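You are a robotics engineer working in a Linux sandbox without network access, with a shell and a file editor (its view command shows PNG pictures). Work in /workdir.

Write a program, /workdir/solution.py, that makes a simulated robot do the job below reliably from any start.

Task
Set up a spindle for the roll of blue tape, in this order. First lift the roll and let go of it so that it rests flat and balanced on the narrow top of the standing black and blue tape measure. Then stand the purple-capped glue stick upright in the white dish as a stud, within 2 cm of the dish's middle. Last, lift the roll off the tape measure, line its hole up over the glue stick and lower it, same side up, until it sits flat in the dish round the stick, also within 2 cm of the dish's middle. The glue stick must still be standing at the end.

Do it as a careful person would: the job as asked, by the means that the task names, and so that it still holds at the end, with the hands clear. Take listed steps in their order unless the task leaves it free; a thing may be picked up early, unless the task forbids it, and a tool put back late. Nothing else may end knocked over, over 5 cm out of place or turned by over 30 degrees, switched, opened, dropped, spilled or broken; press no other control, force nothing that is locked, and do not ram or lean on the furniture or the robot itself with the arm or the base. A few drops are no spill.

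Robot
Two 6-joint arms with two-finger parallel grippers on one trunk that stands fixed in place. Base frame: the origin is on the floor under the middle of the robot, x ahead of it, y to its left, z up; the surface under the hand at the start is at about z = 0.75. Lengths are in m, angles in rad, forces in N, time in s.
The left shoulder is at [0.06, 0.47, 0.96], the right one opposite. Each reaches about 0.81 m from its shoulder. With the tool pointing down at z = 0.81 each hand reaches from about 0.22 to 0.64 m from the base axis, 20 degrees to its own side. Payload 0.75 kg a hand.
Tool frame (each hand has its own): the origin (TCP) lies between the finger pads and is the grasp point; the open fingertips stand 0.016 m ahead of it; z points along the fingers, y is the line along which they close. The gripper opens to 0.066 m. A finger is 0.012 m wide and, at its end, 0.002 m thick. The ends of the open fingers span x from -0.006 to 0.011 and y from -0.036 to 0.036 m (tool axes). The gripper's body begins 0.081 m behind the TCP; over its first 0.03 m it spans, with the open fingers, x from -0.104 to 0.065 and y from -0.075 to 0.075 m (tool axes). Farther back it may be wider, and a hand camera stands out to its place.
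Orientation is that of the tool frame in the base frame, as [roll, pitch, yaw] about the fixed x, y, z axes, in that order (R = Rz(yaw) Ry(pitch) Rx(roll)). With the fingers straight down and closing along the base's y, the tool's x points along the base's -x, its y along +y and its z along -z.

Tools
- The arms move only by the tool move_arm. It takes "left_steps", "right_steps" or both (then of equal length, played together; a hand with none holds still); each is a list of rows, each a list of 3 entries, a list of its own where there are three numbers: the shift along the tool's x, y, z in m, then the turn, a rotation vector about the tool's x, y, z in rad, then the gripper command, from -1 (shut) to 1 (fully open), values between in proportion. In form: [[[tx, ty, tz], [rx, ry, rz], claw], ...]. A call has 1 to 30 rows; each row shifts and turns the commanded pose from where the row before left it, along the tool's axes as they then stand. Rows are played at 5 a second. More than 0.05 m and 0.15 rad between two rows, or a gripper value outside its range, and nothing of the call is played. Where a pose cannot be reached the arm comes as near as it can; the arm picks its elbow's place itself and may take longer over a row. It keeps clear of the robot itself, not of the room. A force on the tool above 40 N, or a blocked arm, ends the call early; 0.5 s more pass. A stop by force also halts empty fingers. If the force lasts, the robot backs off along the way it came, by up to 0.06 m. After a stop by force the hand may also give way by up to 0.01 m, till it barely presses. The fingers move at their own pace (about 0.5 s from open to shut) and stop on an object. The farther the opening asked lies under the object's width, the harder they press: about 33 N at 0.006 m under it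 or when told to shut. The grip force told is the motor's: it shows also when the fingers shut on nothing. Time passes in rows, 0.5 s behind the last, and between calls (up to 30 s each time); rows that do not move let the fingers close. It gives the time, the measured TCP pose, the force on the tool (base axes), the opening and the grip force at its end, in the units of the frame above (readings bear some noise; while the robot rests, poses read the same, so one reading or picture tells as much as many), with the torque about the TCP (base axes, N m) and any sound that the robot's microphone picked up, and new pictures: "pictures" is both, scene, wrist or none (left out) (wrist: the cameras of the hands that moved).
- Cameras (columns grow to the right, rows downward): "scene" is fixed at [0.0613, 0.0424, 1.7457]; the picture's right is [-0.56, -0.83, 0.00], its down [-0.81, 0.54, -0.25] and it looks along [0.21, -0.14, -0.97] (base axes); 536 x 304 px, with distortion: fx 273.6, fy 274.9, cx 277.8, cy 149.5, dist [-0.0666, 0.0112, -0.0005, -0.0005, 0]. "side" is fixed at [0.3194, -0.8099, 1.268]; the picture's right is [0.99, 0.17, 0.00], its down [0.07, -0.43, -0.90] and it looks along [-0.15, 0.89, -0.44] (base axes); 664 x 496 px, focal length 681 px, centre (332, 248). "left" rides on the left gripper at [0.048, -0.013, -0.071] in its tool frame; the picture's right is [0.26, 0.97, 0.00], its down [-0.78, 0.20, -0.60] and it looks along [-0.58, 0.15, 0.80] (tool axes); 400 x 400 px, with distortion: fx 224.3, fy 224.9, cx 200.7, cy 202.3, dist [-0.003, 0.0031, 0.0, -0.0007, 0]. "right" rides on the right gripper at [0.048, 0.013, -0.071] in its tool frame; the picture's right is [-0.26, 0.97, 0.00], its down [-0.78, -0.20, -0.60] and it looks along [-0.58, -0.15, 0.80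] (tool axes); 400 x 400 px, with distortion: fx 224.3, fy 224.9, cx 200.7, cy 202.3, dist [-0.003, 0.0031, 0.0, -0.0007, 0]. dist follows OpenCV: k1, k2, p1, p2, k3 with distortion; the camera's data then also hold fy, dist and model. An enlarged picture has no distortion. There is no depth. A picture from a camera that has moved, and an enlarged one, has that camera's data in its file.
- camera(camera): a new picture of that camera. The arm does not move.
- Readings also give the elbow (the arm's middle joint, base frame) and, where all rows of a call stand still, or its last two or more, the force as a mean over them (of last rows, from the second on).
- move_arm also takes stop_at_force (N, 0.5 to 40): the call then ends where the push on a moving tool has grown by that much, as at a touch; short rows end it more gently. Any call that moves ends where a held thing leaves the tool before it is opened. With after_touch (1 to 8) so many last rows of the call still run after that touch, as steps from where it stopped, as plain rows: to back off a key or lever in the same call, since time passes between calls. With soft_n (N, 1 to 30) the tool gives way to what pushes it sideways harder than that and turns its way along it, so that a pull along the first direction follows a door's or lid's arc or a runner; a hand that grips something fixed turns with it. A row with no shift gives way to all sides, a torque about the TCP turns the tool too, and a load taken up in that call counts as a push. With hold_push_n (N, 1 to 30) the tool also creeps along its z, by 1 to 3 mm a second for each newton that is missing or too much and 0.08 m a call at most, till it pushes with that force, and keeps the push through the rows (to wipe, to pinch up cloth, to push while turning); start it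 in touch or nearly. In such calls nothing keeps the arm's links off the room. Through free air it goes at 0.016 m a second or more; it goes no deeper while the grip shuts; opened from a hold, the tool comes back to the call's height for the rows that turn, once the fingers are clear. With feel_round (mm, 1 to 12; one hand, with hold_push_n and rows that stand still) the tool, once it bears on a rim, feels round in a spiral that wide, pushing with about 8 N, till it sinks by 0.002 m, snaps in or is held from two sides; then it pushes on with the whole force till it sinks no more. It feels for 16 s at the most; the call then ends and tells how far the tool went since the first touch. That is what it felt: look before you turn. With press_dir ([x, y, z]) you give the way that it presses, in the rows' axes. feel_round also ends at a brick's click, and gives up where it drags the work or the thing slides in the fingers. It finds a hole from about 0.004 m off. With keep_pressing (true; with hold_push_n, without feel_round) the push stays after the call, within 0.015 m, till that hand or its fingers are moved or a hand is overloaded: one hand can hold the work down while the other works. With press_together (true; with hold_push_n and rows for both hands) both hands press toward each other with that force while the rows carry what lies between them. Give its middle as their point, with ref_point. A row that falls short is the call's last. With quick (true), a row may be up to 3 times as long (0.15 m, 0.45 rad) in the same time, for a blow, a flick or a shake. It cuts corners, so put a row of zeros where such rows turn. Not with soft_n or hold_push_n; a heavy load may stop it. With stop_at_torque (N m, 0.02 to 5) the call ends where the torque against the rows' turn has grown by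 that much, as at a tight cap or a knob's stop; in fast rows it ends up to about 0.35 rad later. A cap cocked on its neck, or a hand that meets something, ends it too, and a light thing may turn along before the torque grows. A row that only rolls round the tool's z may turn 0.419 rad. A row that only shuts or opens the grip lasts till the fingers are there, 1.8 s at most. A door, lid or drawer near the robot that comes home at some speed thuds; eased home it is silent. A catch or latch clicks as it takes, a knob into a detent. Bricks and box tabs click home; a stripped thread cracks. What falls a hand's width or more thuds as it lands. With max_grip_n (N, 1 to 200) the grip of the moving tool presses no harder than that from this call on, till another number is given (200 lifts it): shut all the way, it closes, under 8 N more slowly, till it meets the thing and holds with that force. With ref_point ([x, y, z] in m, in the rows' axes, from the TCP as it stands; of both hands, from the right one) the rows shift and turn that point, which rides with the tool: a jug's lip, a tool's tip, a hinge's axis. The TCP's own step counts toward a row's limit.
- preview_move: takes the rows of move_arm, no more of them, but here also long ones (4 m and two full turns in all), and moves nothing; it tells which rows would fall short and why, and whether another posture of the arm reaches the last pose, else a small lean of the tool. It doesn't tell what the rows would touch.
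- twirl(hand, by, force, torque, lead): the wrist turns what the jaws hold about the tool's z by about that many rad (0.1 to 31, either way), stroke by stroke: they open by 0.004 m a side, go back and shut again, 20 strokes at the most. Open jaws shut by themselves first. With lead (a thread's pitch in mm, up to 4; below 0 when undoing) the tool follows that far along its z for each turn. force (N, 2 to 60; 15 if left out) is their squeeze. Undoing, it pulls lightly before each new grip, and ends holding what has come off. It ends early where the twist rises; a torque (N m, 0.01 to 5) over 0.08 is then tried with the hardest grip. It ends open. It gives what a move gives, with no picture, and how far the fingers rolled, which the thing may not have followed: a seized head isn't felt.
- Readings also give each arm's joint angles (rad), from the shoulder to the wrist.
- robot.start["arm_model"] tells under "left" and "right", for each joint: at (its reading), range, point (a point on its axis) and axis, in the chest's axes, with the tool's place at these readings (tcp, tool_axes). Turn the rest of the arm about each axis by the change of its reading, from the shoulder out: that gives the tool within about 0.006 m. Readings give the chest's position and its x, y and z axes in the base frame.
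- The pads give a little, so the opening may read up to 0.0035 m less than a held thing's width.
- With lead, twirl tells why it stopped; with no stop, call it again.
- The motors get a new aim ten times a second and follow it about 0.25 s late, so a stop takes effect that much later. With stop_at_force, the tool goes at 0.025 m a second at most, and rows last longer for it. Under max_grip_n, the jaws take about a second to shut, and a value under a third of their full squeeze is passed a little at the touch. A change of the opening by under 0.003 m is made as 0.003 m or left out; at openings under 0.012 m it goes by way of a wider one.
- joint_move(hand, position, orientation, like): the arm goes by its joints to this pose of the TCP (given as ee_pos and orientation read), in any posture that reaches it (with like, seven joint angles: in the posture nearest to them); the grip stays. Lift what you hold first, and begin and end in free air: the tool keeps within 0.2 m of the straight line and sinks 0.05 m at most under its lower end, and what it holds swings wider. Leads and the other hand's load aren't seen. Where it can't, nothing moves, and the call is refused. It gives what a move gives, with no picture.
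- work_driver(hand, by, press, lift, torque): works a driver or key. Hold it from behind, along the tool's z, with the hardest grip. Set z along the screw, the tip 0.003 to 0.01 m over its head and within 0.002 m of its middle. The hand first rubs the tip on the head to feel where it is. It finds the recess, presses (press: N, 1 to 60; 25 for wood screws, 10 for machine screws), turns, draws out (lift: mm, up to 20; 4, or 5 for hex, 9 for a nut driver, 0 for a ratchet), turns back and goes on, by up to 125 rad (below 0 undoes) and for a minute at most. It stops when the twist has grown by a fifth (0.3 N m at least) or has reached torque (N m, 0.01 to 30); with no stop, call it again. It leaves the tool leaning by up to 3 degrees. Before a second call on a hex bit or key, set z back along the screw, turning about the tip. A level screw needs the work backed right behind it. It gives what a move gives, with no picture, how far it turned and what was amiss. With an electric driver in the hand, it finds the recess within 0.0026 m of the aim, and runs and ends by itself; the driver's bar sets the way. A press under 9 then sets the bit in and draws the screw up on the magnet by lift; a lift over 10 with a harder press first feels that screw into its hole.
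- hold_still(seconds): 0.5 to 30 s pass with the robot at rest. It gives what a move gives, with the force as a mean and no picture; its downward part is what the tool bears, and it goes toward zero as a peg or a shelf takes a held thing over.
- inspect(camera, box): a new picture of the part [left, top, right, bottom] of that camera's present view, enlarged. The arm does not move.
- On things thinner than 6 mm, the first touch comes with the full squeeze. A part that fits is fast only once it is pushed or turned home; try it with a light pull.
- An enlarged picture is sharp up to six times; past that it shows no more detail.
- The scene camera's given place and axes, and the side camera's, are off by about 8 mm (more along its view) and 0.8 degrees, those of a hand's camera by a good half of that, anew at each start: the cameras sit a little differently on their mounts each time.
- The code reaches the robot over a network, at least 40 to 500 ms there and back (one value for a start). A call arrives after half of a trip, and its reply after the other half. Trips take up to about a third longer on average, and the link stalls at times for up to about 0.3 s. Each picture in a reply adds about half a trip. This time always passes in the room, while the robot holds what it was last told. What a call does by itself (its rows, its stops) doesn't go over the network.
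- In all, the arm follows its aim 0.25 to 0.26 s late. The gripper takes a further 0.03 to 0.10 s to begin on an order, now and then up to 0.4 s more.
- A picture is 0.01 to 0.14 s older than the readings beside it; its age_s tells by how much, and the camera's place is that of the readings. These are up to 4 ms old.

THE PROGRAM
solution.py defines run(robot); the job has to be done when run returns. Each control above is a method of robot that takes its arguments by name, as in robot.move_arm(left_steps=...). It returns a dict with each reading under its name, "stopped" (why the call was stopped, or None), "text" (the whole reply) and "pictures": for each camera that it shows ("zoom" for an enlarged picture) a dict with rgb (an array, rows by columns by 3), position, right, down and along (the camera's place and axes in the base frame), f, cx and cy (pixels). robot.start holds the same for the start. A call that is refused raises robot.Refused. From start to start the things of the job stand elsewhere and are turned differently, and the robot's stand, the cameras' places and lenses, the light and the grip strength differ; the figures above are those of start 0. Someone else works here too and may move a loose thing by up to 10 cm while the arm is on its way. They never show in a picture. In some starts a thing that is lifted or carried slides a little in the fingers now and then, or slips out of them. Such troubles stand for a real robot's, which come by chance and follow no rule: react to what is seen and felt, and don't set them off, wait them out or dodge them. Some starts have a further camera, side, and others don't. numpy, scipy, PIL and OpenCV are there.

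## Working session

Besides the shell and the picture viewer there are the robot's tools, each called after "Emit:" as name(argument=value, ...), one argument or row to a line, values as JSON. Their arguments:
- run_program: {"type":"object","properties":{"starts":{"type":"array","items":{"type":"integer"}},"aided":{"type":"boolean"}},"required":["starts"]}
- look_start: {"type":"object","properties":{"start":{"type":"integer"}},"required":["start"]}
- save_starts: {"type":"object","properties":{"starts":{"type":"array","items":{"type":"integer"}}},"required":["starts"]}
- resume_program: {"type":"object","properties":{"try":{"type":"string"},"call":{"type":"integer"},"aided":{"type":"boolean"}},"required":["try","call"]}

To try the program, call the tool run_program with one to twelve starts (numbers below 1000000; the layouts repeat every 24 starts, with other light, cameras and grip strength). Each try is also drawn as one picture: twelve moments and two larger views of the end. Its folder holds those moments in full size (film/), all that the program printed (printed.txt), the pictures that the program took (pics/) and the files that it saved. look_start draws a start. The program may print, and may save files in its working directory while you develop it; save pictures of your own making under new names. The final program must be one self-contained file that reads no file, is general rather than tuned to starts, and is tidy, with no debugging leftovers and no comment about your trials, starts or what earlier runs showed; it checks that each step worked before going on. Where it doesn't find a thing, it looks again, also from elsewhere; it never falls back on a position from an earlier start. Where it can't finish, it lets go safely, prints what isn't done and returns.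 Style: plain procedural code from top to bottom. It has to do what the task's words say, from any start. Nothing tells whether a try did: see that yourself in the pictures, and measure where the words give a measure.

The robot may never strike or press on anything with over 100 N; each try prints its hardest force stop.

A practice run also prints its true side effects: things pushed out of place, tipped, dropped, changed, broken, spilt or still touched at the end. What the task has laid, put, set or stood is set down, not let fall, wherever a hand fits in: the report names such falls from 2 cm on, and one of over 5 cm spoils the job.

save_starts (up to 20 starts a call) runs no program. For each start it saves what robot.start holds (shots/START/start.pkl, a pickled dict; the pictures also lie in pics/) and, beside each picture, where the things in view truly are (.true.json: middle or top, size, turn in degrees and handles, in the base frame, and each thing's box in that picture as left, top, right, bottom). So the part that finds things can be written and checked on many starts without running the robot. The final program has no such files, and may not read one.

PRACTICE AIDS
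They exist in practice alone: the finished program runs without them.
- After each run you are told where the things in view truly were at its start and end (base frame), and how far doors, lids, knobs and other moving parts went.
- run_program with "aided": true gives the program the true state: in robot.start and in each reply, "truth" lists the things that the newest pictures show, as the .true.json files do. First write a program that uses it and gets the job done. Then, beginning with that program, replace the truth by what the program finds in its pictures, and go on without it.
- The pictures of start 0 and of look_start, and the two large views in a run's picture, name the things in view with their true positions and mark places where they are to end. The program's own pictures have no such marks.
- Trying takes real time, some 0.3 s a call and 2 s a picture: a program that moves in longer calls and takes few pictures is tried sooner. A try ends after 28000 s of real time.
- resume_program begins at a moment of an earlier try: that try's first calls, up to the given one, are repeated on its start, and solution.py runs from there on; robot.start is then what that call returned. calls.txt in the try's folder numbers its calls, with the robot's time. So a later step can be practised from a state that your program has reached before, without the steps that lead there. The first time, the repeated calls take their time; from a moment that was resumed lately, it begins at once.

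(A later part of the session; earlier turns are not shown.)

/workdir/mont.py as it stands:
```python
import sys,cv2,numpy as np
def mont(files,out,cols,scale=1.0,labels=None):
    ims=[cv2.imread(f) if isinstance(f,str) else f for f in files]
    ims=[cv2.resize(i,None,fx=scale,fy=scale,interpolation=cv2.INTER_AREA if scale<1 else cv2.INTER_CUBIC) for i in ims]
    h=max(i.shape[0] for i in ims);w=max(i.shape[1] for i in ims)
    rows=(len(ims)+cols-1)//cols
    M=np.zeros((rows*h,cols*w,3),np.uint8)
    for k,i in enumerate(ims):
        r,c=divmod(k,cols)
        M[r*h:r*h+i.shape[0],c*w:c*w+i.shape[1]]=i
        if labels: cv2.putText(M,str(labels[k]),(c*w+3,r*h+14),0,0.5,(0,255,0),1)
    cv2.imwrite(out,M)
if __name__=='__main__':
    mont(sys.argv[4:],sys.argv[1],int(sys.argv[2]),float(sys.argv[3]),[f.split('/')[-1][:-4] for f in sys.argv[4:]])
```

View /workdir/v/a.png

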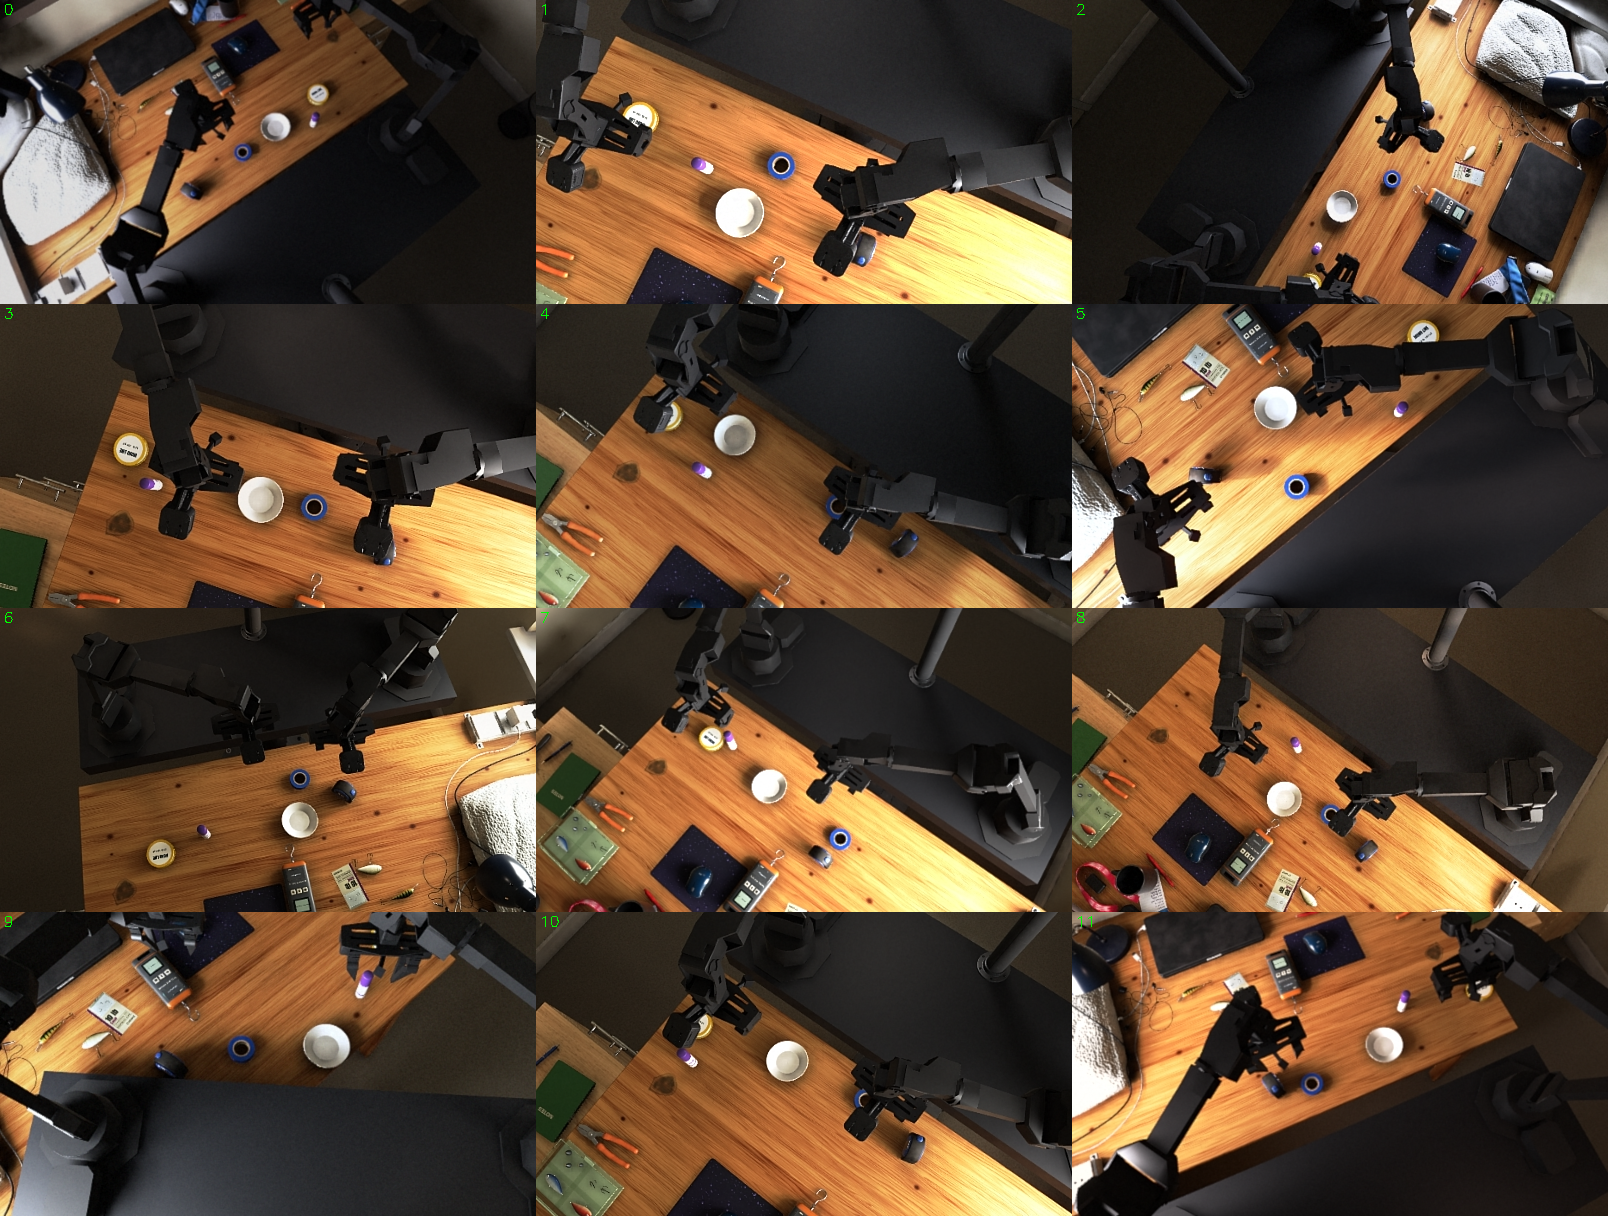

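View /workdir/v/b.png

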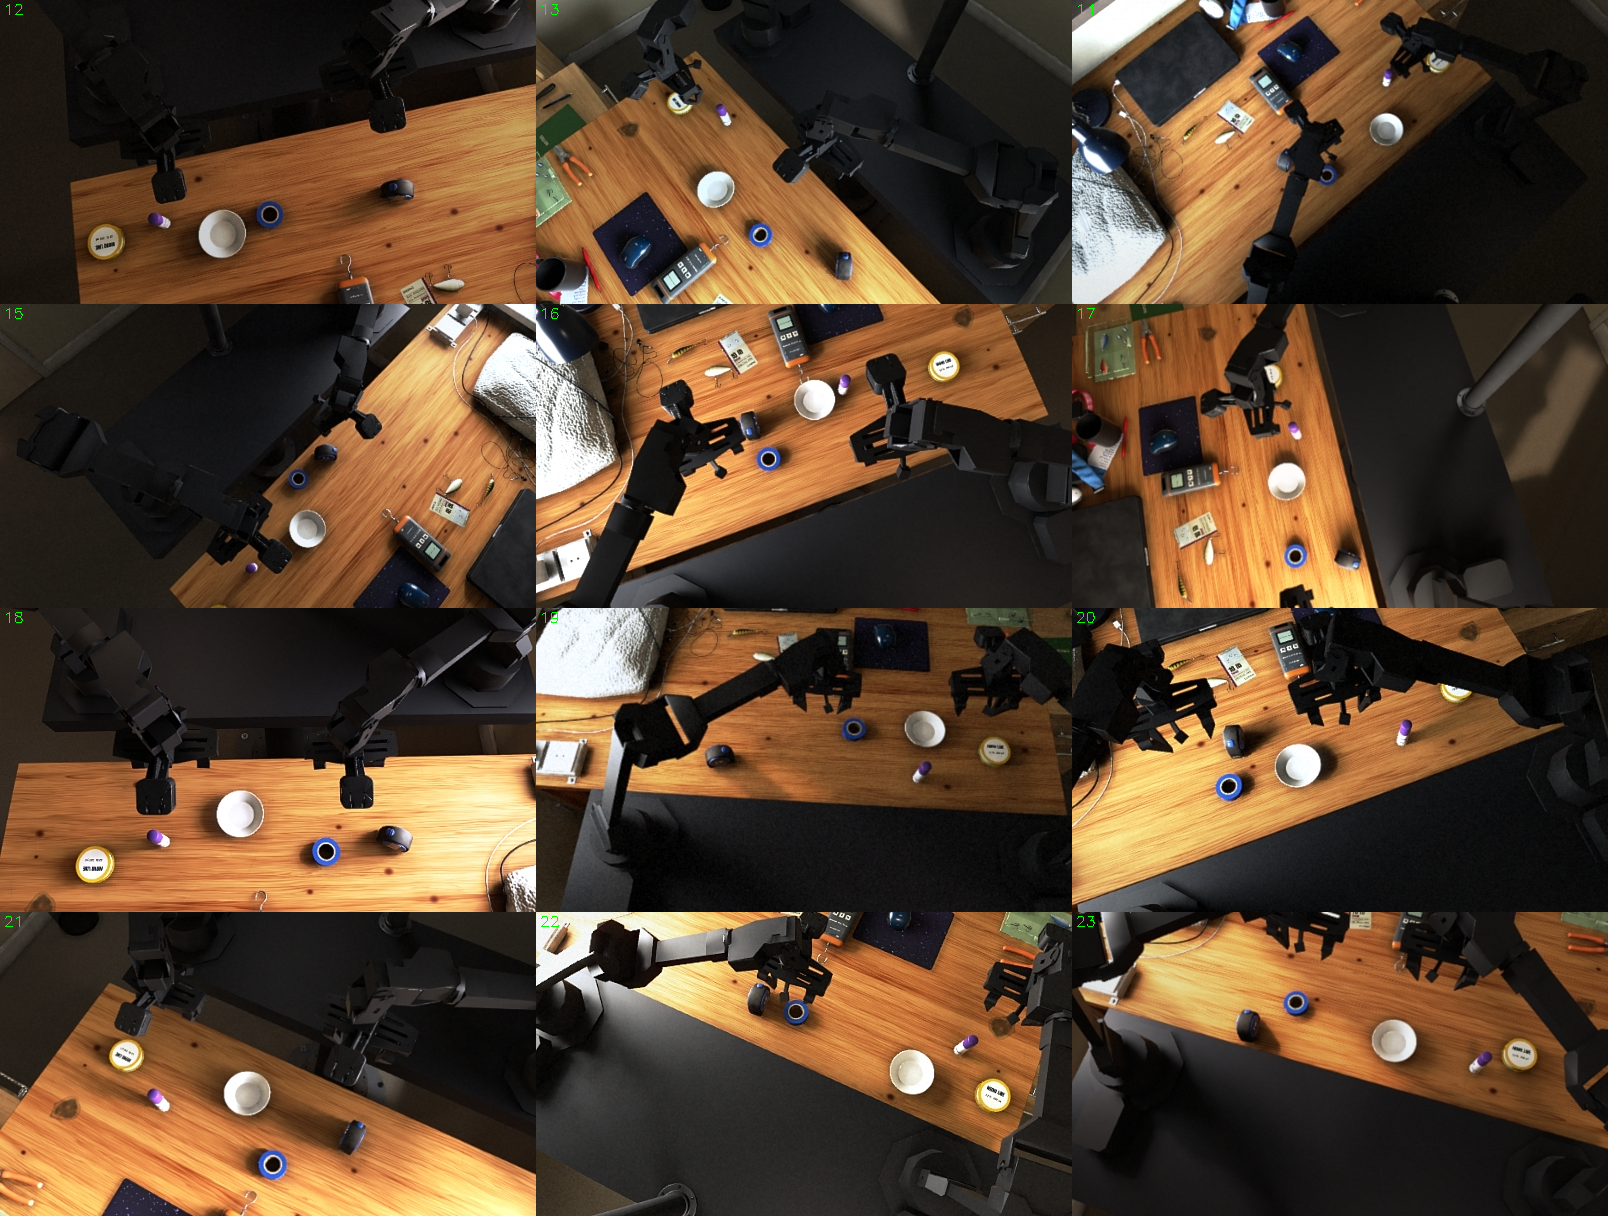

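```bash
cd /workdir; python3 -c "
from mont import *
mont([f'shots/{s}/pics/000_side.png' for s in range(12)],'v/a.png',4,0.6,list(range(12)))
mont([f'shots/{s}/pics/000_left.png' for s in range(12)],'v/c.png',4,1,list(range(12)))
import json
for s in range(0,40,2):
  for c in ['scene','side','left']:
    j=json.load(open(f'shots/{s}/pics/000_{c}.json')); print(s,c,j['position'],j['f'],j['cx'],j['cy'],j.get('dist'),j.get('model')) if c!='left' or s<8 else 0
"
```

```text
0 scene [0.0613, 0.0424, 1.7457] 273.6 277.8 149.5 [-0.0666, 0.0112, -0.0005, -0.0005, 0] radial
0 side [0.3194, -0.8099, 1.268] 681.4 332.0 248.0 None None
0 left [0.3043, 0.0281, 1.0816] 224.3 200.7 202.3 [-0.003, 0.0031, 0.0, -0.0007, 0] radial
2 scene [0.3225, -0.139, 1.7301] 266.4 277.8 149.5 [-0.0666, 0.0112, -0.0005, -0.0005, 0] radial
2 side [0.1634, 0.7716, 1.1217] 681.4 332.0 248.0 None None
2 left [0.2956, 0.0737, 1.052] 224.3 200.7 202.3 [-0.003, 0.0031, 0.0, -0.0007, 0] radial
4 scene [0.4082, -0.0807, 1.7663] 396.8 277.8 149.5 [-0.0666, 0.0112, -0.0005, -0.0005, 0] radial
4 side [1.3516, 0.0786, 1.3929] 681.4 332.0 248.0 None None
4 left [0.237, -0.0663, 1.0193] 224.3 200.7 202.3 [-0.003, 0.0031, 0.0, -0.0007, 0] radial
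6 scene [0.6731, -0.1207, 1.9512] 396.8 277.8 149.5 [-0.0666, 0.0112, -0.0005, -0.0005, 0] radial
6 side [0.8114, 0.419, 1.197] 681.4 332.0 248.0 None None
6 left [0.2852, 0.1015, 1.1053] 224.3 200.7 202.3 [-0.003, 0.0031, 0.0, -0.0007, 0] radial
8 scene [0.4972, 0.1678, 2.0137] 396.8 277.8 149.5 [-0.0666, 0.0112, -0.0005, -0.0005, 0] radial
8 side [0.9971, 0.1941, 1.1348] 681.4 332.0 248.0 None None
10 scene [0.482, -0.0862, 1.7673] 396.8 277.8 149.5 [-0.0666, 0.0112, -0.0005, -0.0005, 0] radial
10 side [0.6932, 0.5809, 1.1189] 617.6 332.0 248.0 None None
12 scene [0.57, -0.1889, 1.7054] 396.8 277.8 149.5 [-0.0666, 0.0112, -0.0005, -0.0005, 0] radial
12 side [0.918, 0.4255, 1.1505] 647.5 332.0 248.0 None None
14 scene [0.1227, 0.0757, 2.0265] 396.8 277.8 149.5 [-0.0666, 0.0112, -0.0005, -0.0005, 0] radial
14 side [0.9704, -0.0316, 1.2308] 665.1 332.0 248.0 None None
16 scene [0.2344, 0.0397, 1.6519] 334.9 277.8 149.5 [-0.0666, 0.0112, -0.0005, -0.0005, 0] radial
16 side [-0.1307, 0.5559, 1.1751] 681.4 332.0 248.0 None None
18 scene [0.5872, -0.0443, 1.657] 396.8 277.8 149.5 [-0.0666, 0.0112, -0.0005, -0.0005, 0] radial
18 side [0.8499, 0.8796, 1.3283] 681.4 332.0 248.0 None None
20 scene [-0.0248, 0.0918, 1.6603] 396.8 277.8 149.5 [-0.0666, 0.0112, -0.0005, -0.0005, 0] radial
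20 side [0.8977, -0.3716, 1.2005] 681.4 332.0 248.0 None None
22 scene [0.0209, -0.2167, 1.713] 396.8 277.8 149.5 [-0.0666, 0.0112, -0.0005, -0.0005, 0] radial
22 side [0.963, 0.0916, 1.2478] 582.5 332.0 248.0 None None
24 scene [0.1715, 0.0715, 1.7006] 297.1 277.8 149.5 [-0.0666, 0.0112, -0.0005, -0.0005, 0] radial
24 side [0.9277, 0.1647, 1.2162] 681.4 332.0 248.0 None None
26 scene [0.3641, -0.0437, 1.736] 396.8 277.8 149.5 [-0.0666, 0.0112, -0.0005, -0.0005, 0] radial
26 side [0.7123, 0.6627, 1.0487] 681.4 332.0 248.0 None None
28 scene [-0.0287, -0.2207, 2.0895] 396.8 277.8 149.5 [-0.0666, 0.0112, -0.0005, -0.0005, 0] radial
28 side [1.3682, -0.1749, 1.3871] 681.4 332.0 248.0 None None
30 scene [0.5408, 0.0049, 1.6285] 396.8 277.8 149.5 [-0.0666, 0.0112, -0.0005, -0.0005, 0] radial
30 side [0.848, -0.515, 1.0748] 681.4 332.0 248.0 None None
32 scene [0.2538, -0.1203, 1.6918] 326.9 277.8 149.5 [-0.0666, 0.0112, -0.0005, -0.0005, 0] radial
32 side [0.7523, -0.5961, 1.0399] 641.6 332.0 248.0 None None
34 scene [-0.0392, -0.0257, 1.7335] 339.7 277.8 149.5 [-0.0666, 0.0112, -0.0005, -0.0005, 0] radial
34 side [0.2763, -0.9833, 1.1783] 681.4 332.0 248.0 None None
36 scene [0.604, -0.0275, 1.703] 396.8 277.8 149.5 [-0.0666, 0.0112, -0.0005, -0.0005, 0] radial
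36 side [1.1156, -0.1832, 1.2033] 629.0 332.0 248.0 None None
38 scene [0.2648, -0.2764, 1.6798] 306.6 277.8 149.5 [-0.0666, 0.0112, -0.0005, -0.0005, 0] radial
38 side [1.2085, 0.4399, 1.1972] 681.4 332.0 248.0 None None
```

View /workdir/v/a.png

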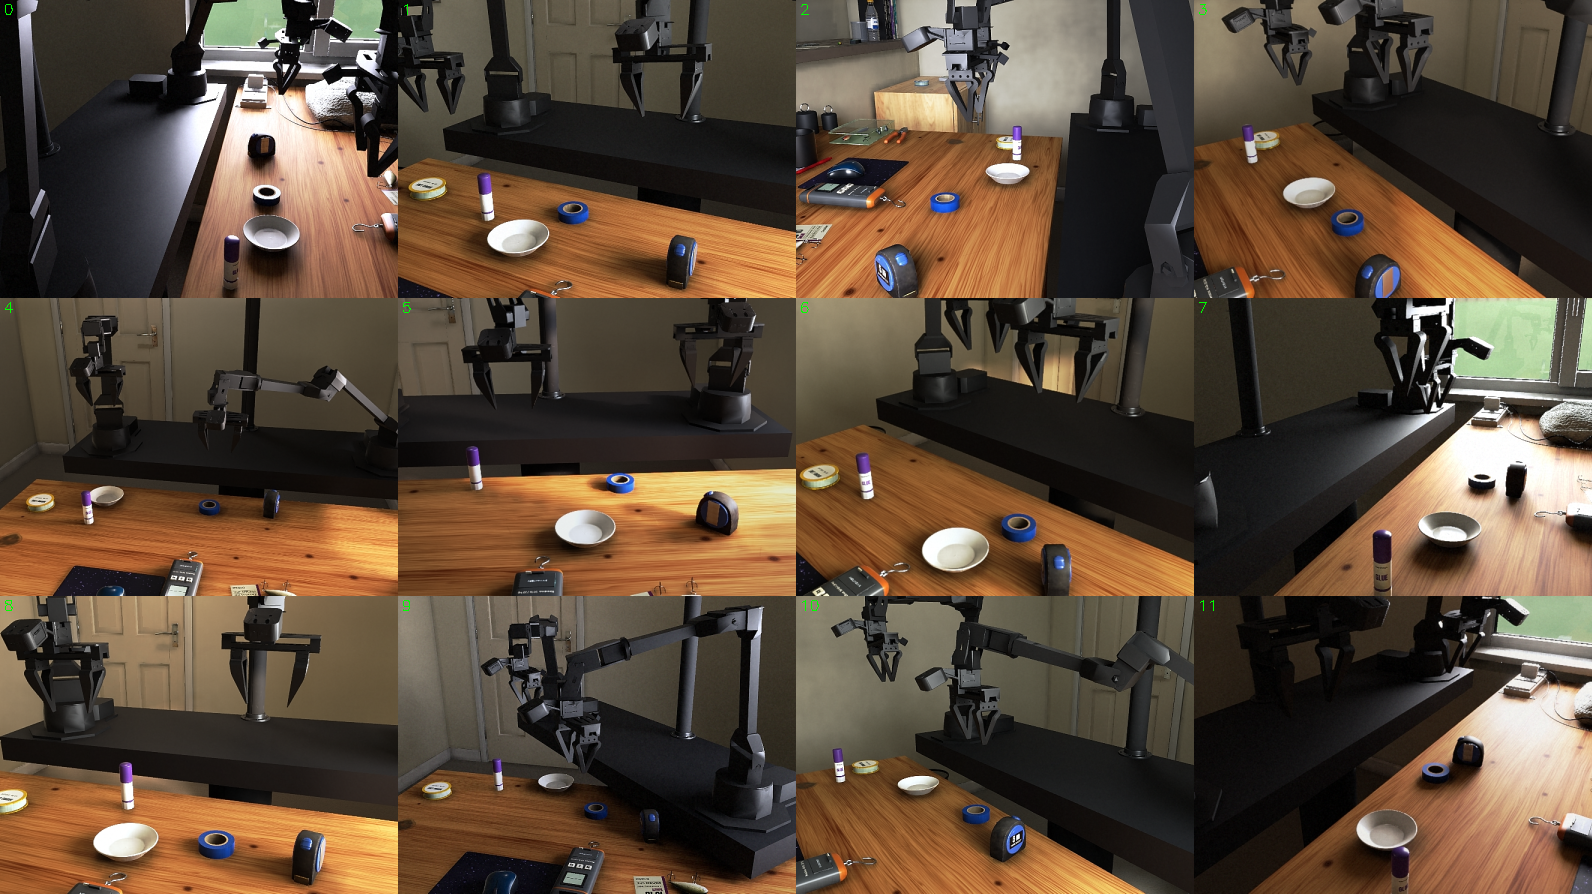

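View /workdir/v/c.png

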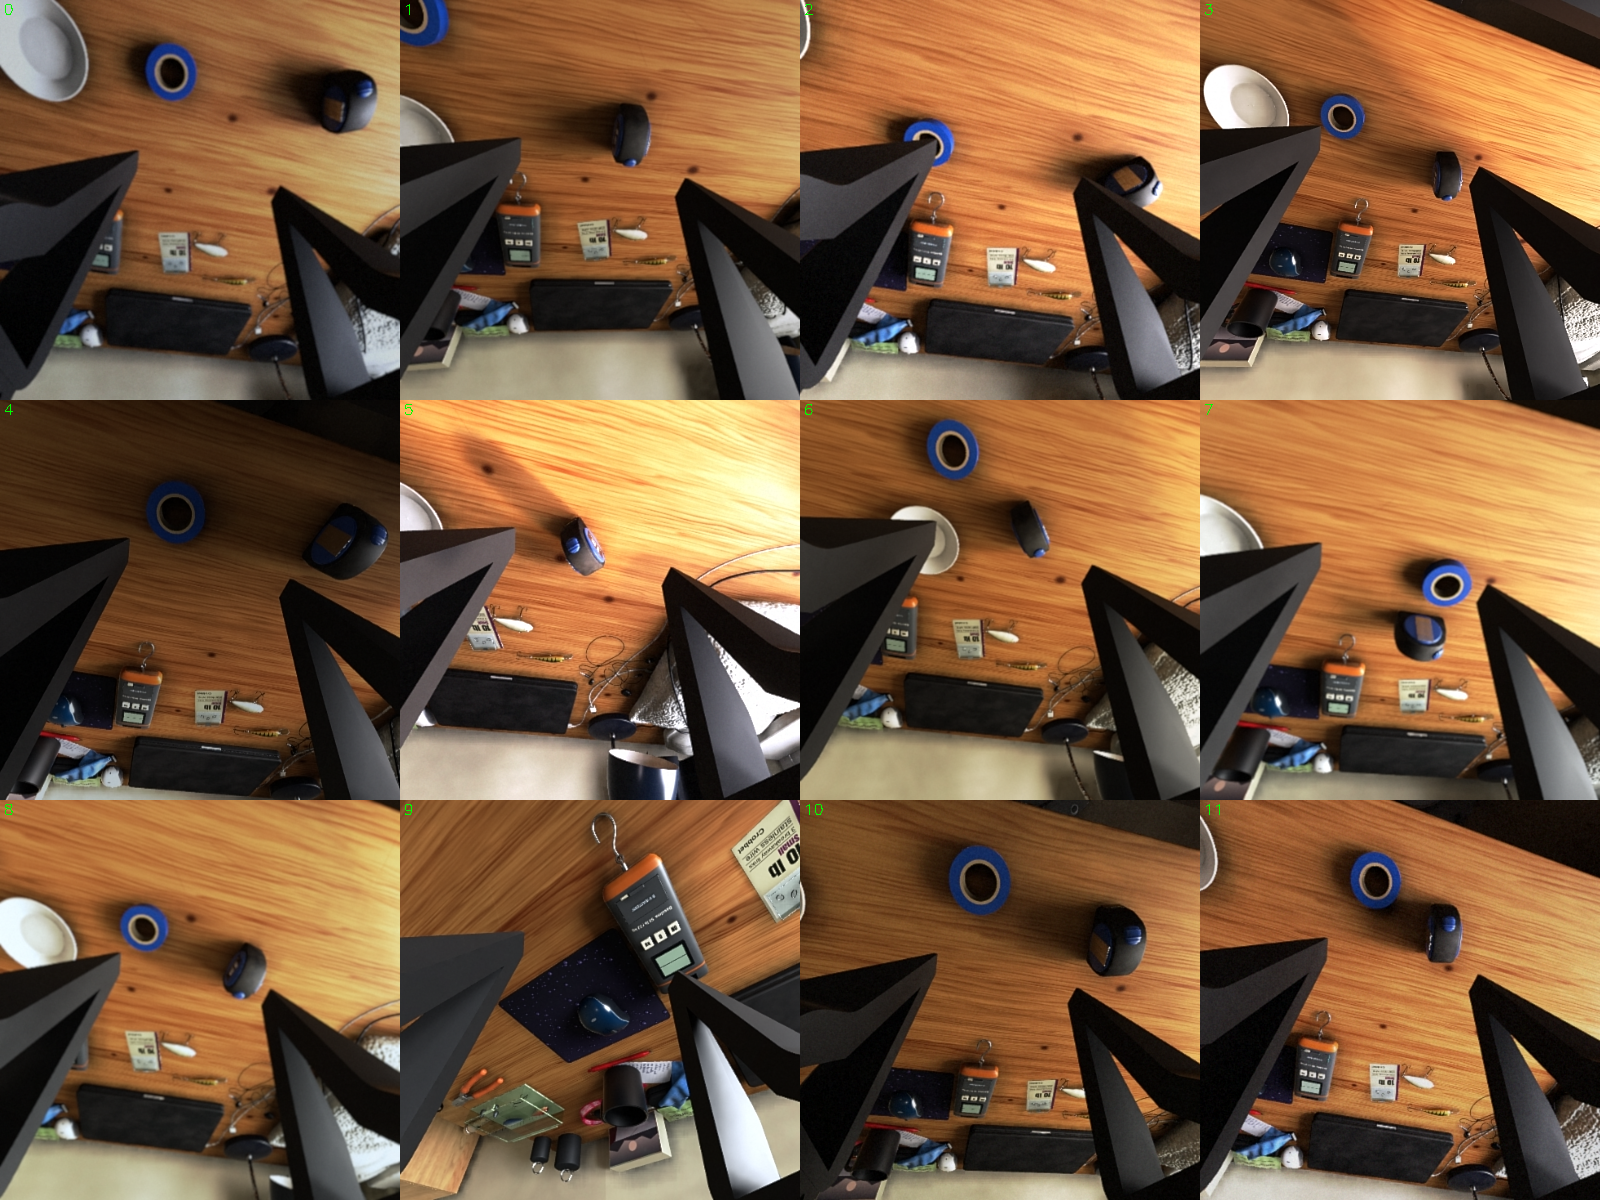

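```bash
cd /workdir; cat > explib.py <<'E'
import numpy as np, pickle, cv2
from scipy.spatial.transform import Rotation as Rot
np.set_printoptions(precision=4, suppress=True, linewidth=160)
class X:
    def __init__(s, robot):
        s.r=robot; s.last=robot.start; s.log=[]
        s.cmd={h:s.pose(h) for h in ('left','right')}
        s.claw={'left':1.0,'right':1.0}
        s.truth={}
        s.upd(robot.start)
    def upd(s,o):
        if 'truth' in o:
            t=o['truth']
            if isinstance(t,dict): t=t.get('things',t)
            for x in t:
                s.truth[x['name']]=x
    def pose(s,h,o=None):
        o=o or s.last
        return np.array(o[h+'_ee_pos']), Rot.from_euler('xyz',o[h+'_orientation']).as_matrix()
    def go(s,h,p,R=None,claw=None,step=0.04,rstep=0.12,still=0,quiet=False,**kw):
        p0,R0=s.cmd[h]; R=R0 if R is None else R; p=np.array(p,float)
        if claw is not None: s.claw[h]=claw
        rv=Rot.from_matrix(R0.T@R).as_rotvec()
        n=int(max(1,np.ceil(np.linalg.norm(p-p0)/step),np.ceil(np.linalg.norm(rv)/rstep)))
        rows=[];Rc=R0
        for i in range(n):
            rows.append([(Rc.T@(p-p0)/n).tolist(),(rv/n).tolist(),s.claw[h]]); Rc=Rc@Rot.from_rotvec(rv/n).as_matrix()
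        rows+=[[[0,0,0],[0,0,0],s.claw[h]]]*still
        for i in range(0,len(rows),30):
            o=s.r.move_arm(**{h+'_steps':rows[i:i+30]},**kw)
        s.last=o; s.cmd[h]=(p,R); s.upd(o)
        q,Q=s.pose(h)
        if not quiet: print(h,'t',o['clock'],'cmd',p,'err mm',(q-p)*1000,'rot deg',np.degrees(Rot.from_matrix(Q@R.T).as_rotvec()).round(2),'F',o[h+'_wrist_force'],'gap',o[h+'_finger_gap'],o[h+'_grasp_force'],o['stopped'])
        return o
    def pic(s,cam,tag='',box=None):
        o=s.r.camera(camera=cam) if box is None else s.r.inspect(camera=cam,box=[int(b) for b in box])
        s.upd(o)
        p=o['pictures'][cam if box is None else 'zoom']
        s.log.append(dict(tag=tag,cam=cam,box=box,pic=p,read={k:v for k,v in s.last.items() if k not in('pictures','arm_model')},o={k:v for k,v in o.items() if k!='pictures'},truth=dict(s.truth)))
        return p
    def save(s): pickle.dump(s.log,open('log.pkl','wb'))
def toolR(head,tilt):
    # head: horizontal direction the camera looks toward; tilt: fingers lean that way
    return Rot.from_euler('z',head).as_matrix()@Rot.from_euler('y',-tilt).as_matrix()@np.diag([-1.,1,-1])
def proj(p,X):
    d=np.asarray(X)-p['position']; z=d@p['along']
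    return np.array([p['cx']+p['f']*(d@p['right'])/z,p['cy']+p.get('fy',p['f'])*(d@p['down'])/z])
E
cat > exp1.py <<'E'
def run(robot):
    x=X(robot)
    print(robot.start.keys()); print(type(robot.start['truth']))
    T={n:np.array(x.truth[n]['centre']) for n in ['insulating tape','tape measure','glue stick','trinket dish']}
    x.go('left',x.cmd['left'][0])
    x.go('left',x.cmd['left'][0]+[0,0,0.001])
    x.go('left',x.cmd['left'][0]+[0,0,0.001])
    def view(h,name,dz,head,tilt,back=0.0,half=70):
        c=T[name]
        R=toolR(head,tilt)
        p=c+[0,0,dz]-back*np.array([np.cos(head),np.sin(head),0])
        x.go(h,p,R)
        pc=x.pic(h,name)
        u=np.clip(proj(pc,c),half,400-half)
        z=x.pic(h,name,[u[0]-half,u[1]-half,u[0]+half,u[1]+half])
        return z
    z=view('left','insulating tape',0.12,-1.0,0,0.03)
    print({k:(v if k!='rgb' else v.shape) for k,v in z.items()})
    print(x.log[-1]['o'].keys(), x.log[-1]['o']['text'])
    view('left','insulating tape',0.07,-1.0,0,0.02,90)
    x.go('left',x.cmd['left'][0]+[0,0,0.1])
    view('left','tape measure',0.12,-0.75,0,0.03,90)
    view('left','tape measure',0.09,np.radians(25),0,0.12,70)
    view('left','tape measure',0.09,np.radians(-65),0,0.12,70)
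    x.go('left',[0.3,0.4,1.0],toolR(0,0))
    view('right','trinket dish',0.17,0.8,0,0.03,90)
    view('right','glue stick',0.14,0.7,0,0.06,90)
    for n in T:
        pc=robot.start['pictures']['side']; u=proj(pc,T[n])
        x.pic('side',n,[u[0]-60,u[1]-60,u[0]+60,min(u[1]+60,495)])
    x.save()
E
cat explib.py exp1.py > solution.py
```

```text
(no output)
```

Emit:
run_program(
  starts=[24],
  aided=true,
)

```text
start 24: the program ran to its end; ended at 34 s after 30 calls; force stops 0; side effects: none; picture: runs/003_start24/film.png
truly, at the start (base frame, m): insulating tape middle [0.335, 0.004, 0.759], turned -45.0 degrees; tape measure middle [0.316, 0.229, 0.783], turned -155.0 degrees; glue stick middle [0.28, -0.277, 0.798], turned 60.0 degrees; trinket dish middle [0.346, -0.149, 0.762], turned -112.0 degrees; spool of fishing line middle [0.365, -0.361, 0.76], turned -90.0 degrees; scale hook middle [0.531, -0.083, 0.757], turned to -0.1 degrees (shut -100.0, open 100.0); battery lid middle [0.6, -0.084, 0.778], turned to -0.0 degrees (shut 0.0, open 120.0); scale power button middle [0.649, -0.067, 0.78], slid to -0.0 (shut 0.0, open 0.002); fish scale middle [0.655, -0.085, 0.764], turned -91.0 degrees; mouse pad middle [0.709, -0.244, 0.751], turned -90.0 degrees; computer mouse middle [0.728, -0.223, 0.771], turned -80.0 degrees; shad lure middle [0.634, 0.131, 0.757], turned -99.0 degrees; small link pack middle [0.667, 0.066, 0.754], turned -77.0 degrees; link pack lid middle [0.703, 0.071, 0.76], turned to -0.0 degrees (shut 0.0, open 170.0)
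truly, at the end (base frame, m): insulating tape middle [0.335, 0.004, 0.759], turned -45.0 degrees; tape measure middle [0.316, 0.229, 0.783], turned -155.0 degrees; glue stick middle [0.28, -0.277, 0.798], turned 60.0 degrees; trinket dish middle [0.346, -0.149, 0.762], turned -112.0 degrees; spool of fishing line middle [0.365, -0.361, 0.76], turned -90.0 degrees; charging cord middle [0.61, 0.465, 0.755]; scale hook middle [0.531, -0.083, 0.757], turned to -0.1 degrees (shut -100.0, open 100.0)
truly, parts that move: scale hook turns from -100 (shut) to 100 (open) degrees: -0.1 at the start, -0.1 to -0.1 on the way, -0.1 at the end; battery lid turns from 0 (shut) to 120 (open) degrees: -0 at the start, -0 to -0 on the way, -0 at the end; scale power button slides from 0 (shut) to 2 (open) mm: -0 at the start, -0 to -0 on the way, -0 at the end; link pack lid turns from 0 (shut) to 170 (open) degrees: -0 at the start, -0 to -0 on the way, -0 at the end; scale unit button slides from 0 (shut) to 2 (open) mm: -0 at the start, -0 to -0 on the way, -0 at the end; load stem slides from -1 (shut) to 6 (open) mm: -0 at the start, -0 to -0 on the way, -0 at the end; battery lid catch turns from 0 (shut) to 30 (open) degrees: -0 at the start, -0 to -0 on the way, -0 at the end; scale zero button slides from 0 (shut) to 2 (open) mm: -0 at the start, -0 to -0 on the way, -0 at the end
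dict_keys(['stopped', 'text', 'clock', 'left_ee_pos', 'left_orientation', 'left_wrist_force', 'left_torque', 'left_finger_gap', 'left_grasp_force', 'left_joint angles', 'left_elbow', 'right_ee_pos', 'right_orientation', 'right_wrist_force', 'right_torque', 'right_finger_gap', 'right_grasp_force', 'right_joint angles', 'right_elbow', 'chest position', 'chest axes', 'truth', 'pictures', 'arm_model'])
<class 'list'>
left t 0.9 cmd [0.3464 0.0744 1.0252] err mm [0. 0. 0.] rot deg [0. 0. 0.] F [0.1, 0.8, -0.3] gap 0.0659 0.1 None
left t 2.0 cmd [0.3464 0.0744 1.0262] err mm [-0.4  0.5 -0.8] rot deg [0.11 0.11 0.06] F [-7.8, 11.5, -8.1] gap 0.0659 0.1 None
left t 3.1 cmd [0.3464 0.0744 1.0272] err mm [-0.5  0.6 -1.4] rot deg [0.17 0.11 0.06] F [-8.7, 11.7, -9.1] gap 0.0659 0.0 None
left t 5.8 cmd [0.3188 0.0292 0.879 ] err mm [3.1091 0.6559 7.1   ] rot deg [-0.8  -0.76  0.37] F [1.4, -2.3, 5.1] gap 0.0659 0.1 None
{'position': array([0.2841, 0.064 , 0.9539]), 'right': array([ 0.6747,  0.738 , -0.0039]), 'down': array([ 0.5868, -0.5331,  0.6094]), 'along': array([ 0.4477, -0.4135, -0.7928]), 'f': 640.3, 'cx': 230.1, 'cy': 383.1, 'age_s': 0.036, 'rgb': (400, 400, 3)}
dict_keys(['stopped', 'text', '2.85 times; it has an f, cx and cy of its own', 'truth']) 2.85 times; it has an f, cx and cy of its own
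left t 8.1 cmd [0.3242 0.0208 0.829 ] err mm [1.806  1.9706 4.1   ] rot deg [ 0.05 -0.08 -0.09] F [-9.4, 16.6, 2.1] gap 0.0659 0.1 None
left t 10.7 cmd [0.3242 0.0208 0.929 ] err mm [ -0.594    1.3706 -19.3   ] rot deg [ 1.61  0.79 -0.04] F [0.4, 1.3, -6.8] gap 0.0659 0.1 None
left t 12.8 cmd [0.294  0.2494 0.903 ] err mm [-1.2493  0.6508 -2.6   ] rot deg [ 0.2   0.52 -0.32] F [8.4, -9.3, -2.1] gap 0.0659 0.0 None
left t 16.7 cmd [0.2072 0.1783 0.873 ] err mm [1.9569 0.8142 3.1   ] rot deg [-0.69 -0.64 -0.33] F [-1.0, 3.7, 4.4] gap 0.0659 0.1 None
left t 21.5 cmd [0.2653 0.3378 0.873 ] err mm [-1.9858 -2.2569 -1.1   ] rot deg [-0.26  0.29  0.22] F [10.2, -7.4, -2.9] gap 0.0659 0.1 None
left t 25.5 cmd [0.3 0.4 1. ] err mm [-1.5 -0.5 -7.6] rot deg [-0.43  1.09 -0.49] F [0.5, -1.9, -8.5] gap 0.0659 0.0 None
right t 27.7 cmd [ 0.3251 -0.1705  0.932 ] err mm [2.4012 1.2207 7.6   ] rot deg [ 0.43 -0.87 -0.54] F [3.3, 2.5, 5.6] gap 0.0659 0.1 None
right t 30.7 cmd [ 0.2341 -0.3157  0.938 ] err mm [ 3.1905  2.9531 -0.4   ] rot deg [ 0.03 -0.35  0.32] F [8.9, 9.5, -0.8] gap 0.0659 0.0 None
```

```bash
cd /workdir; ls runs/003_start24 runs/003_start24/pics | head -60; cat runs/003_start24/calls.txt | head -5 | cut -c1-300; python3 -c "
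import pickle
from mont import *
L=pickle.load(open('runs/003_start24/log.pkl','rb'))
mont([l['pic']['rgb'][...,::-1] for l in L if l['box'] is not None]+[L[2]['pic']['rgb'][...,::-1]],'v/a.png',4,1)
"
```

```text
runs/003_start24:
calls.txt
film
film.png
log.pkl
pics
printed.txt
solution.py

runs/003_start24/pics:
000_left.json
000_left.png
000_right.json
000_right.png
000_scene.json
000_scene.png
000_side.json
000_side.png
006_left.json
006_left.png
007_zoom.json
007_zoom.png
009_left.json
009_left.png
010_zoom.json
010_zoom.png
014_left.json
014_left.png
015_zoom.json
015_zoom.png
017_left.json
017_left.png
018_zoom.json
018_zoom.png
021_left.json
021_left.png
022_zoom.json
022_zoom.png
026_right.json
026_right.png
027_zoom.json
027_zoom.png
029_right.json
029_right.png
030_zoom.json
030_zoom.png
031_zoom.json
031_zoom.png
032_zoom.json
032_zoom.png
033_zoom.json
033_zoom.png
035_zoom.json
035_zoom.png
1 0.9 s move_arm
2 2.0 s move_arm
3 3.1 s move_arm
4 5.8 s move_arm
5 6.1 s camera
```

View /workdir/v/a.png

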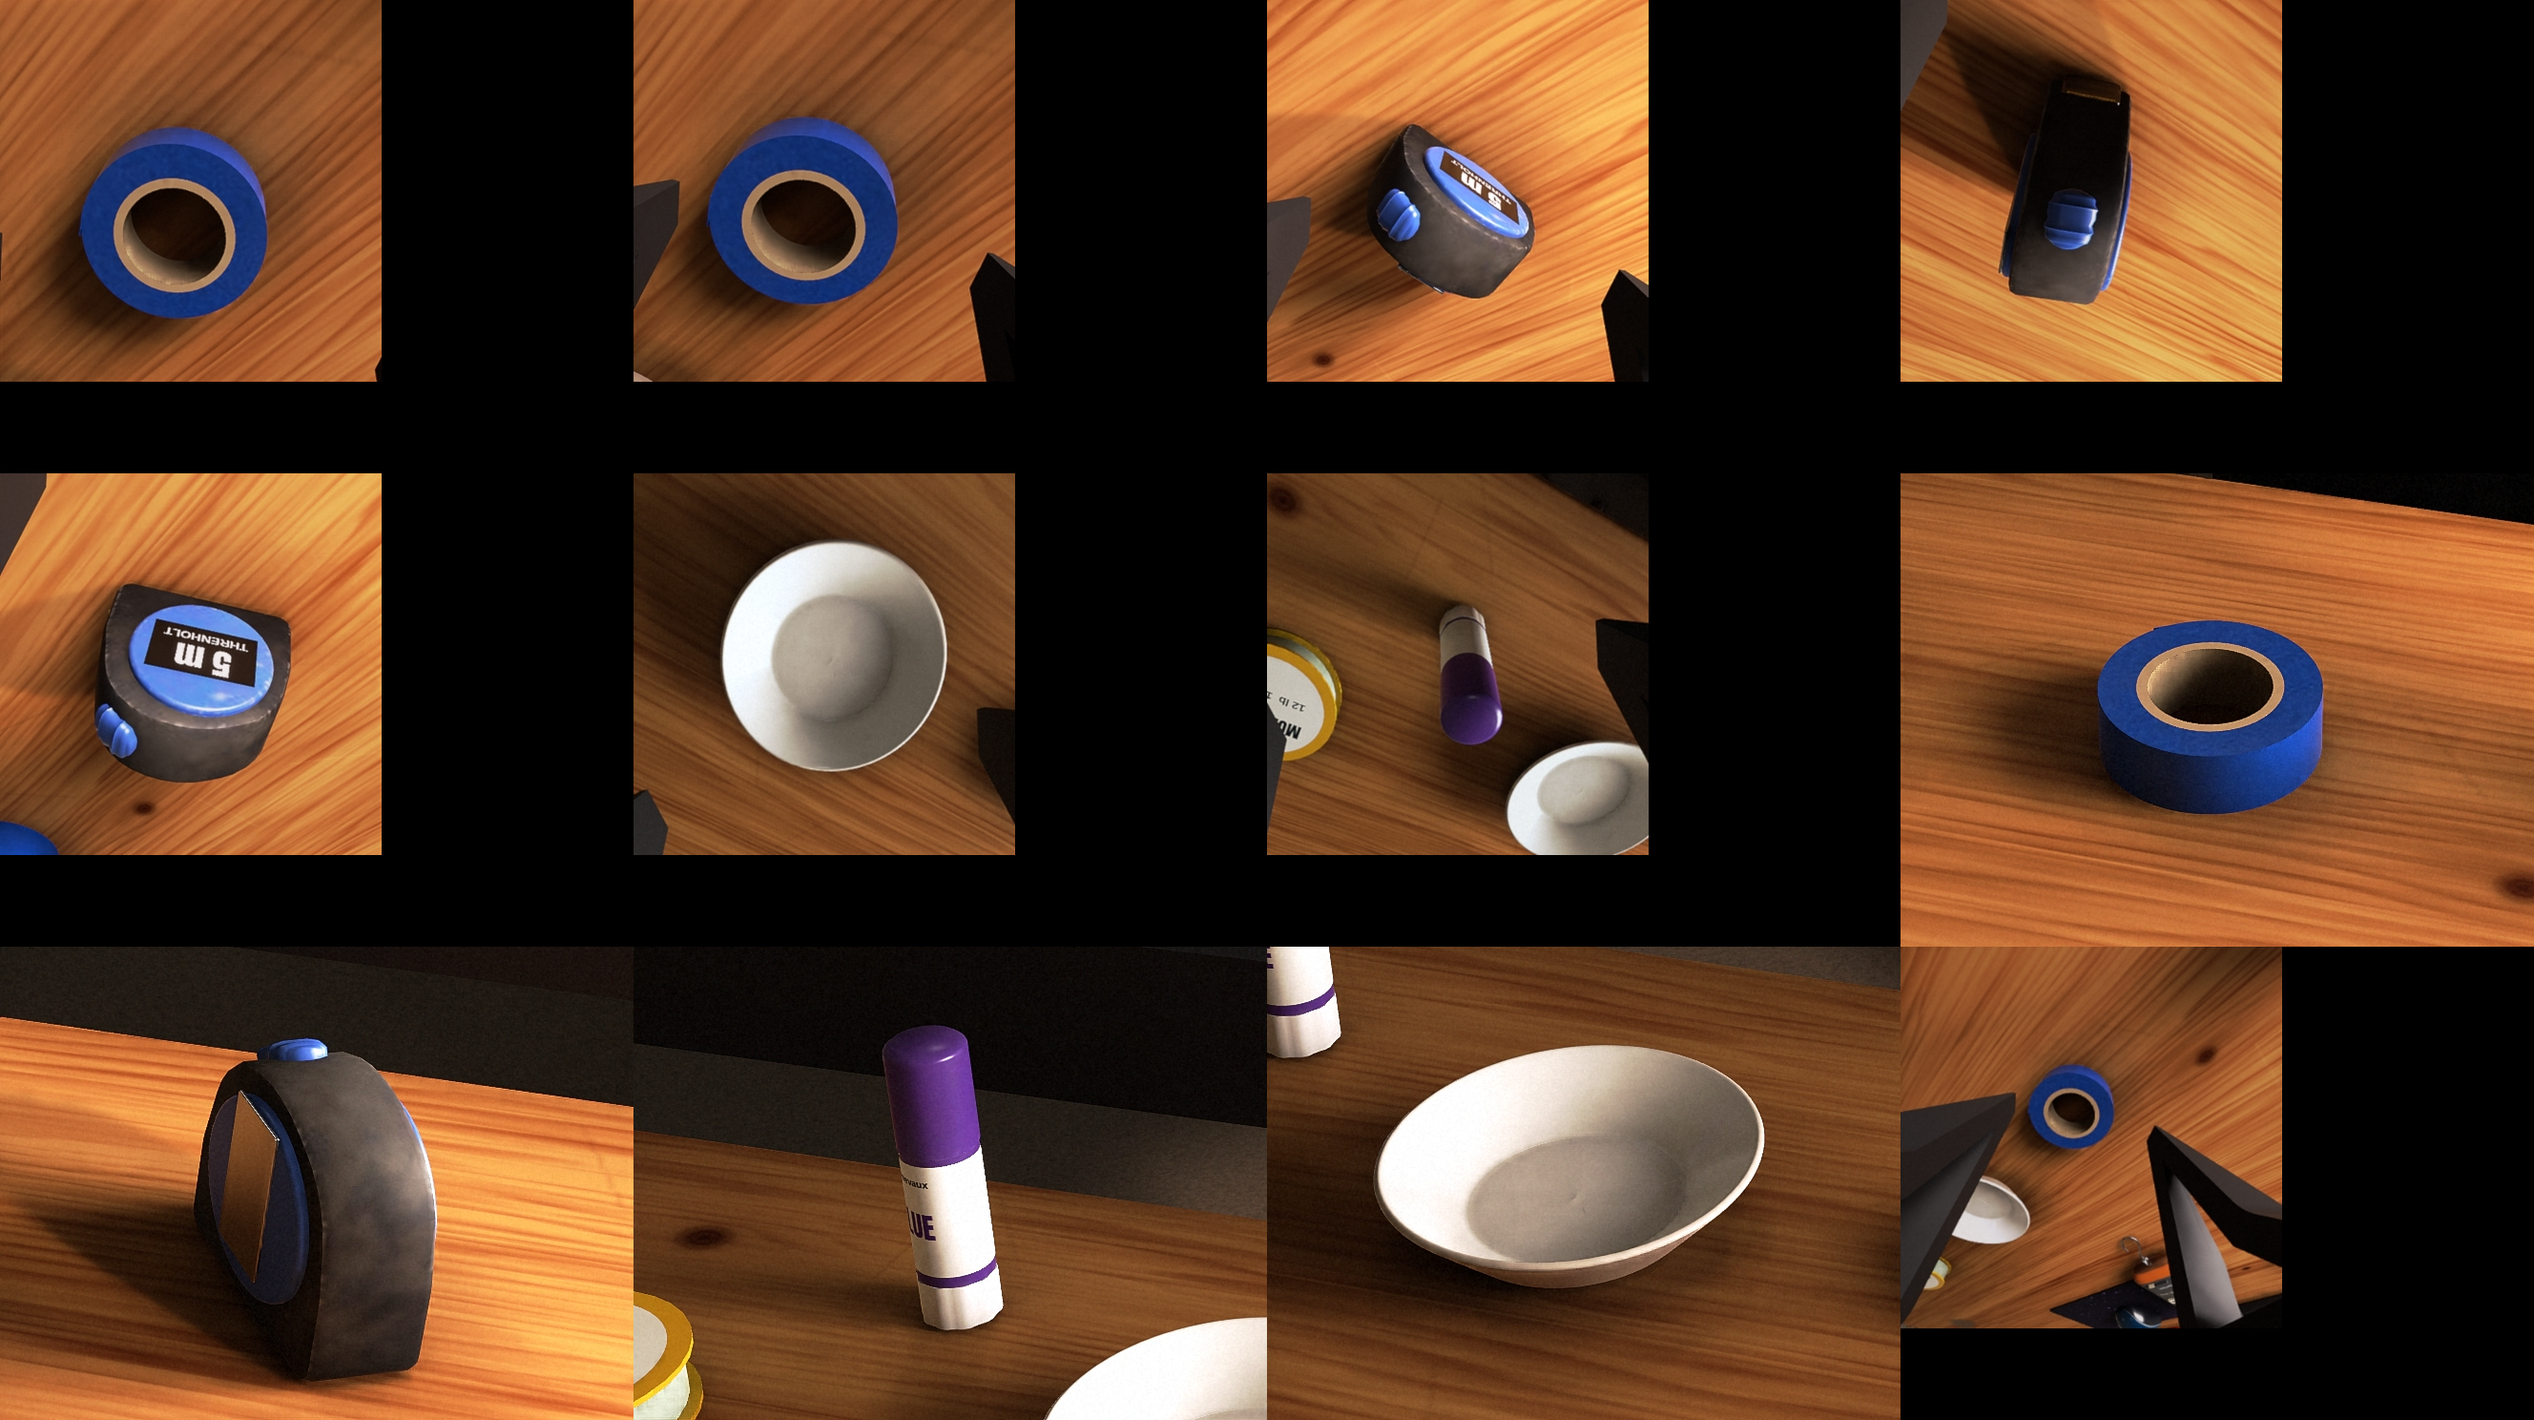

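```bash
cd /workdir; cat > exp2.py <<'E'
def run(robot):
    x=X(robot); D=[]
    h='left'
    def g(p,R=None,tag='',**kw):
        o=x.go(h,p,R,quiet=True,**kw)
        D.append(dict(tag=tag,cmd=x.cmd[h],meas=x.pose(h),q=o[h+'_joint angles'],F=o[h+'_wrist_force'],T=o[h+'_torque'],t=o['clock']))
    for P,head in (([0.35,0.03,0.90],-1.0),([0.33,0.25,0.92],-0.6)):
        P=np.array(P); R=toolR(head,0)
        g(P,R,'go')
        g(P,R,'still'); g(P,R,'still',still=10)
        rad=np.array([np.cos(head),np.sin(head),0]); tan=np.array([-np.sin(head),np.cos(head),0]); up=np.array([0,0,1.])
        for nm,d,s in (('z',up,0.004),('r',rad,0.002),('t',tan,0.001)):
            for k in list(range(1,9))+list(range(7,-9,-1))+list(range(-7,1)):
                g(P+d*s*k,R,nm)
            g(P,R,'still',still=10)
    pickle.dump((robot.start['arm_model'],D),open('D.pkl','wb'))
E
cat explib.py exp2.py > solution.py
cat > kin.py <<'E'
import numpy as np
from scipy.spatial.transform import Rotation as Rot
class Arm:
    def __init__(s,m,chest=(0,0,0.96)):
        s.idx=[0,1,3,4,5,6]
        s.at=np.array(m['at'])[s.idx]; s.pt=np.array(m['point'])[s.idx]+chest; s.ax=np.array(m['axis'])[s.idx]
        s.ax/=np.linalg.norm(s.ax,axis=1)[:,None]
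        s.tcp=np.array(m['tcp'])+chest; s.R=Rot.from_matrix(np.array(m['tool_axes']).T).as_matrix()
    def fk(s,q,jac=False):
        R=np.eye(3);t=np.zeros(3);A=[];P=[]
        for i in range(6):
            A.append(R@s.ax[i]);P.append(R@s.pt[i]+t)
            Q=Rot.from_rotvec(s.ax[i]*(q[i]-s.at[i])).as_matrix()
            t=t+R@(s.pt[i]-Q@s.pt[i]);R=R@Q
        p=R@s.tcp+t;R=R@s.R
        if jac: return p,R,np.array([np.r_[np.cross(a,p-c),a] for a,c in zip(A,P)]).T
        return p,R
    def ik(s,p,R,q):
        q=np.array(q,float)
        for i in range(30):
            a,A,J=s.fk(q,True)
            e=np.r_[p-a,Rot.from_matrix(R@A.T).as_rotvec()]
            if np.abs(e).max()<1e-7: break
            q=q+np.linalg.solve(J.T@J+1e-6*np.eye(6),J.T@e)
        return q
E
```

```text
(no output)
```

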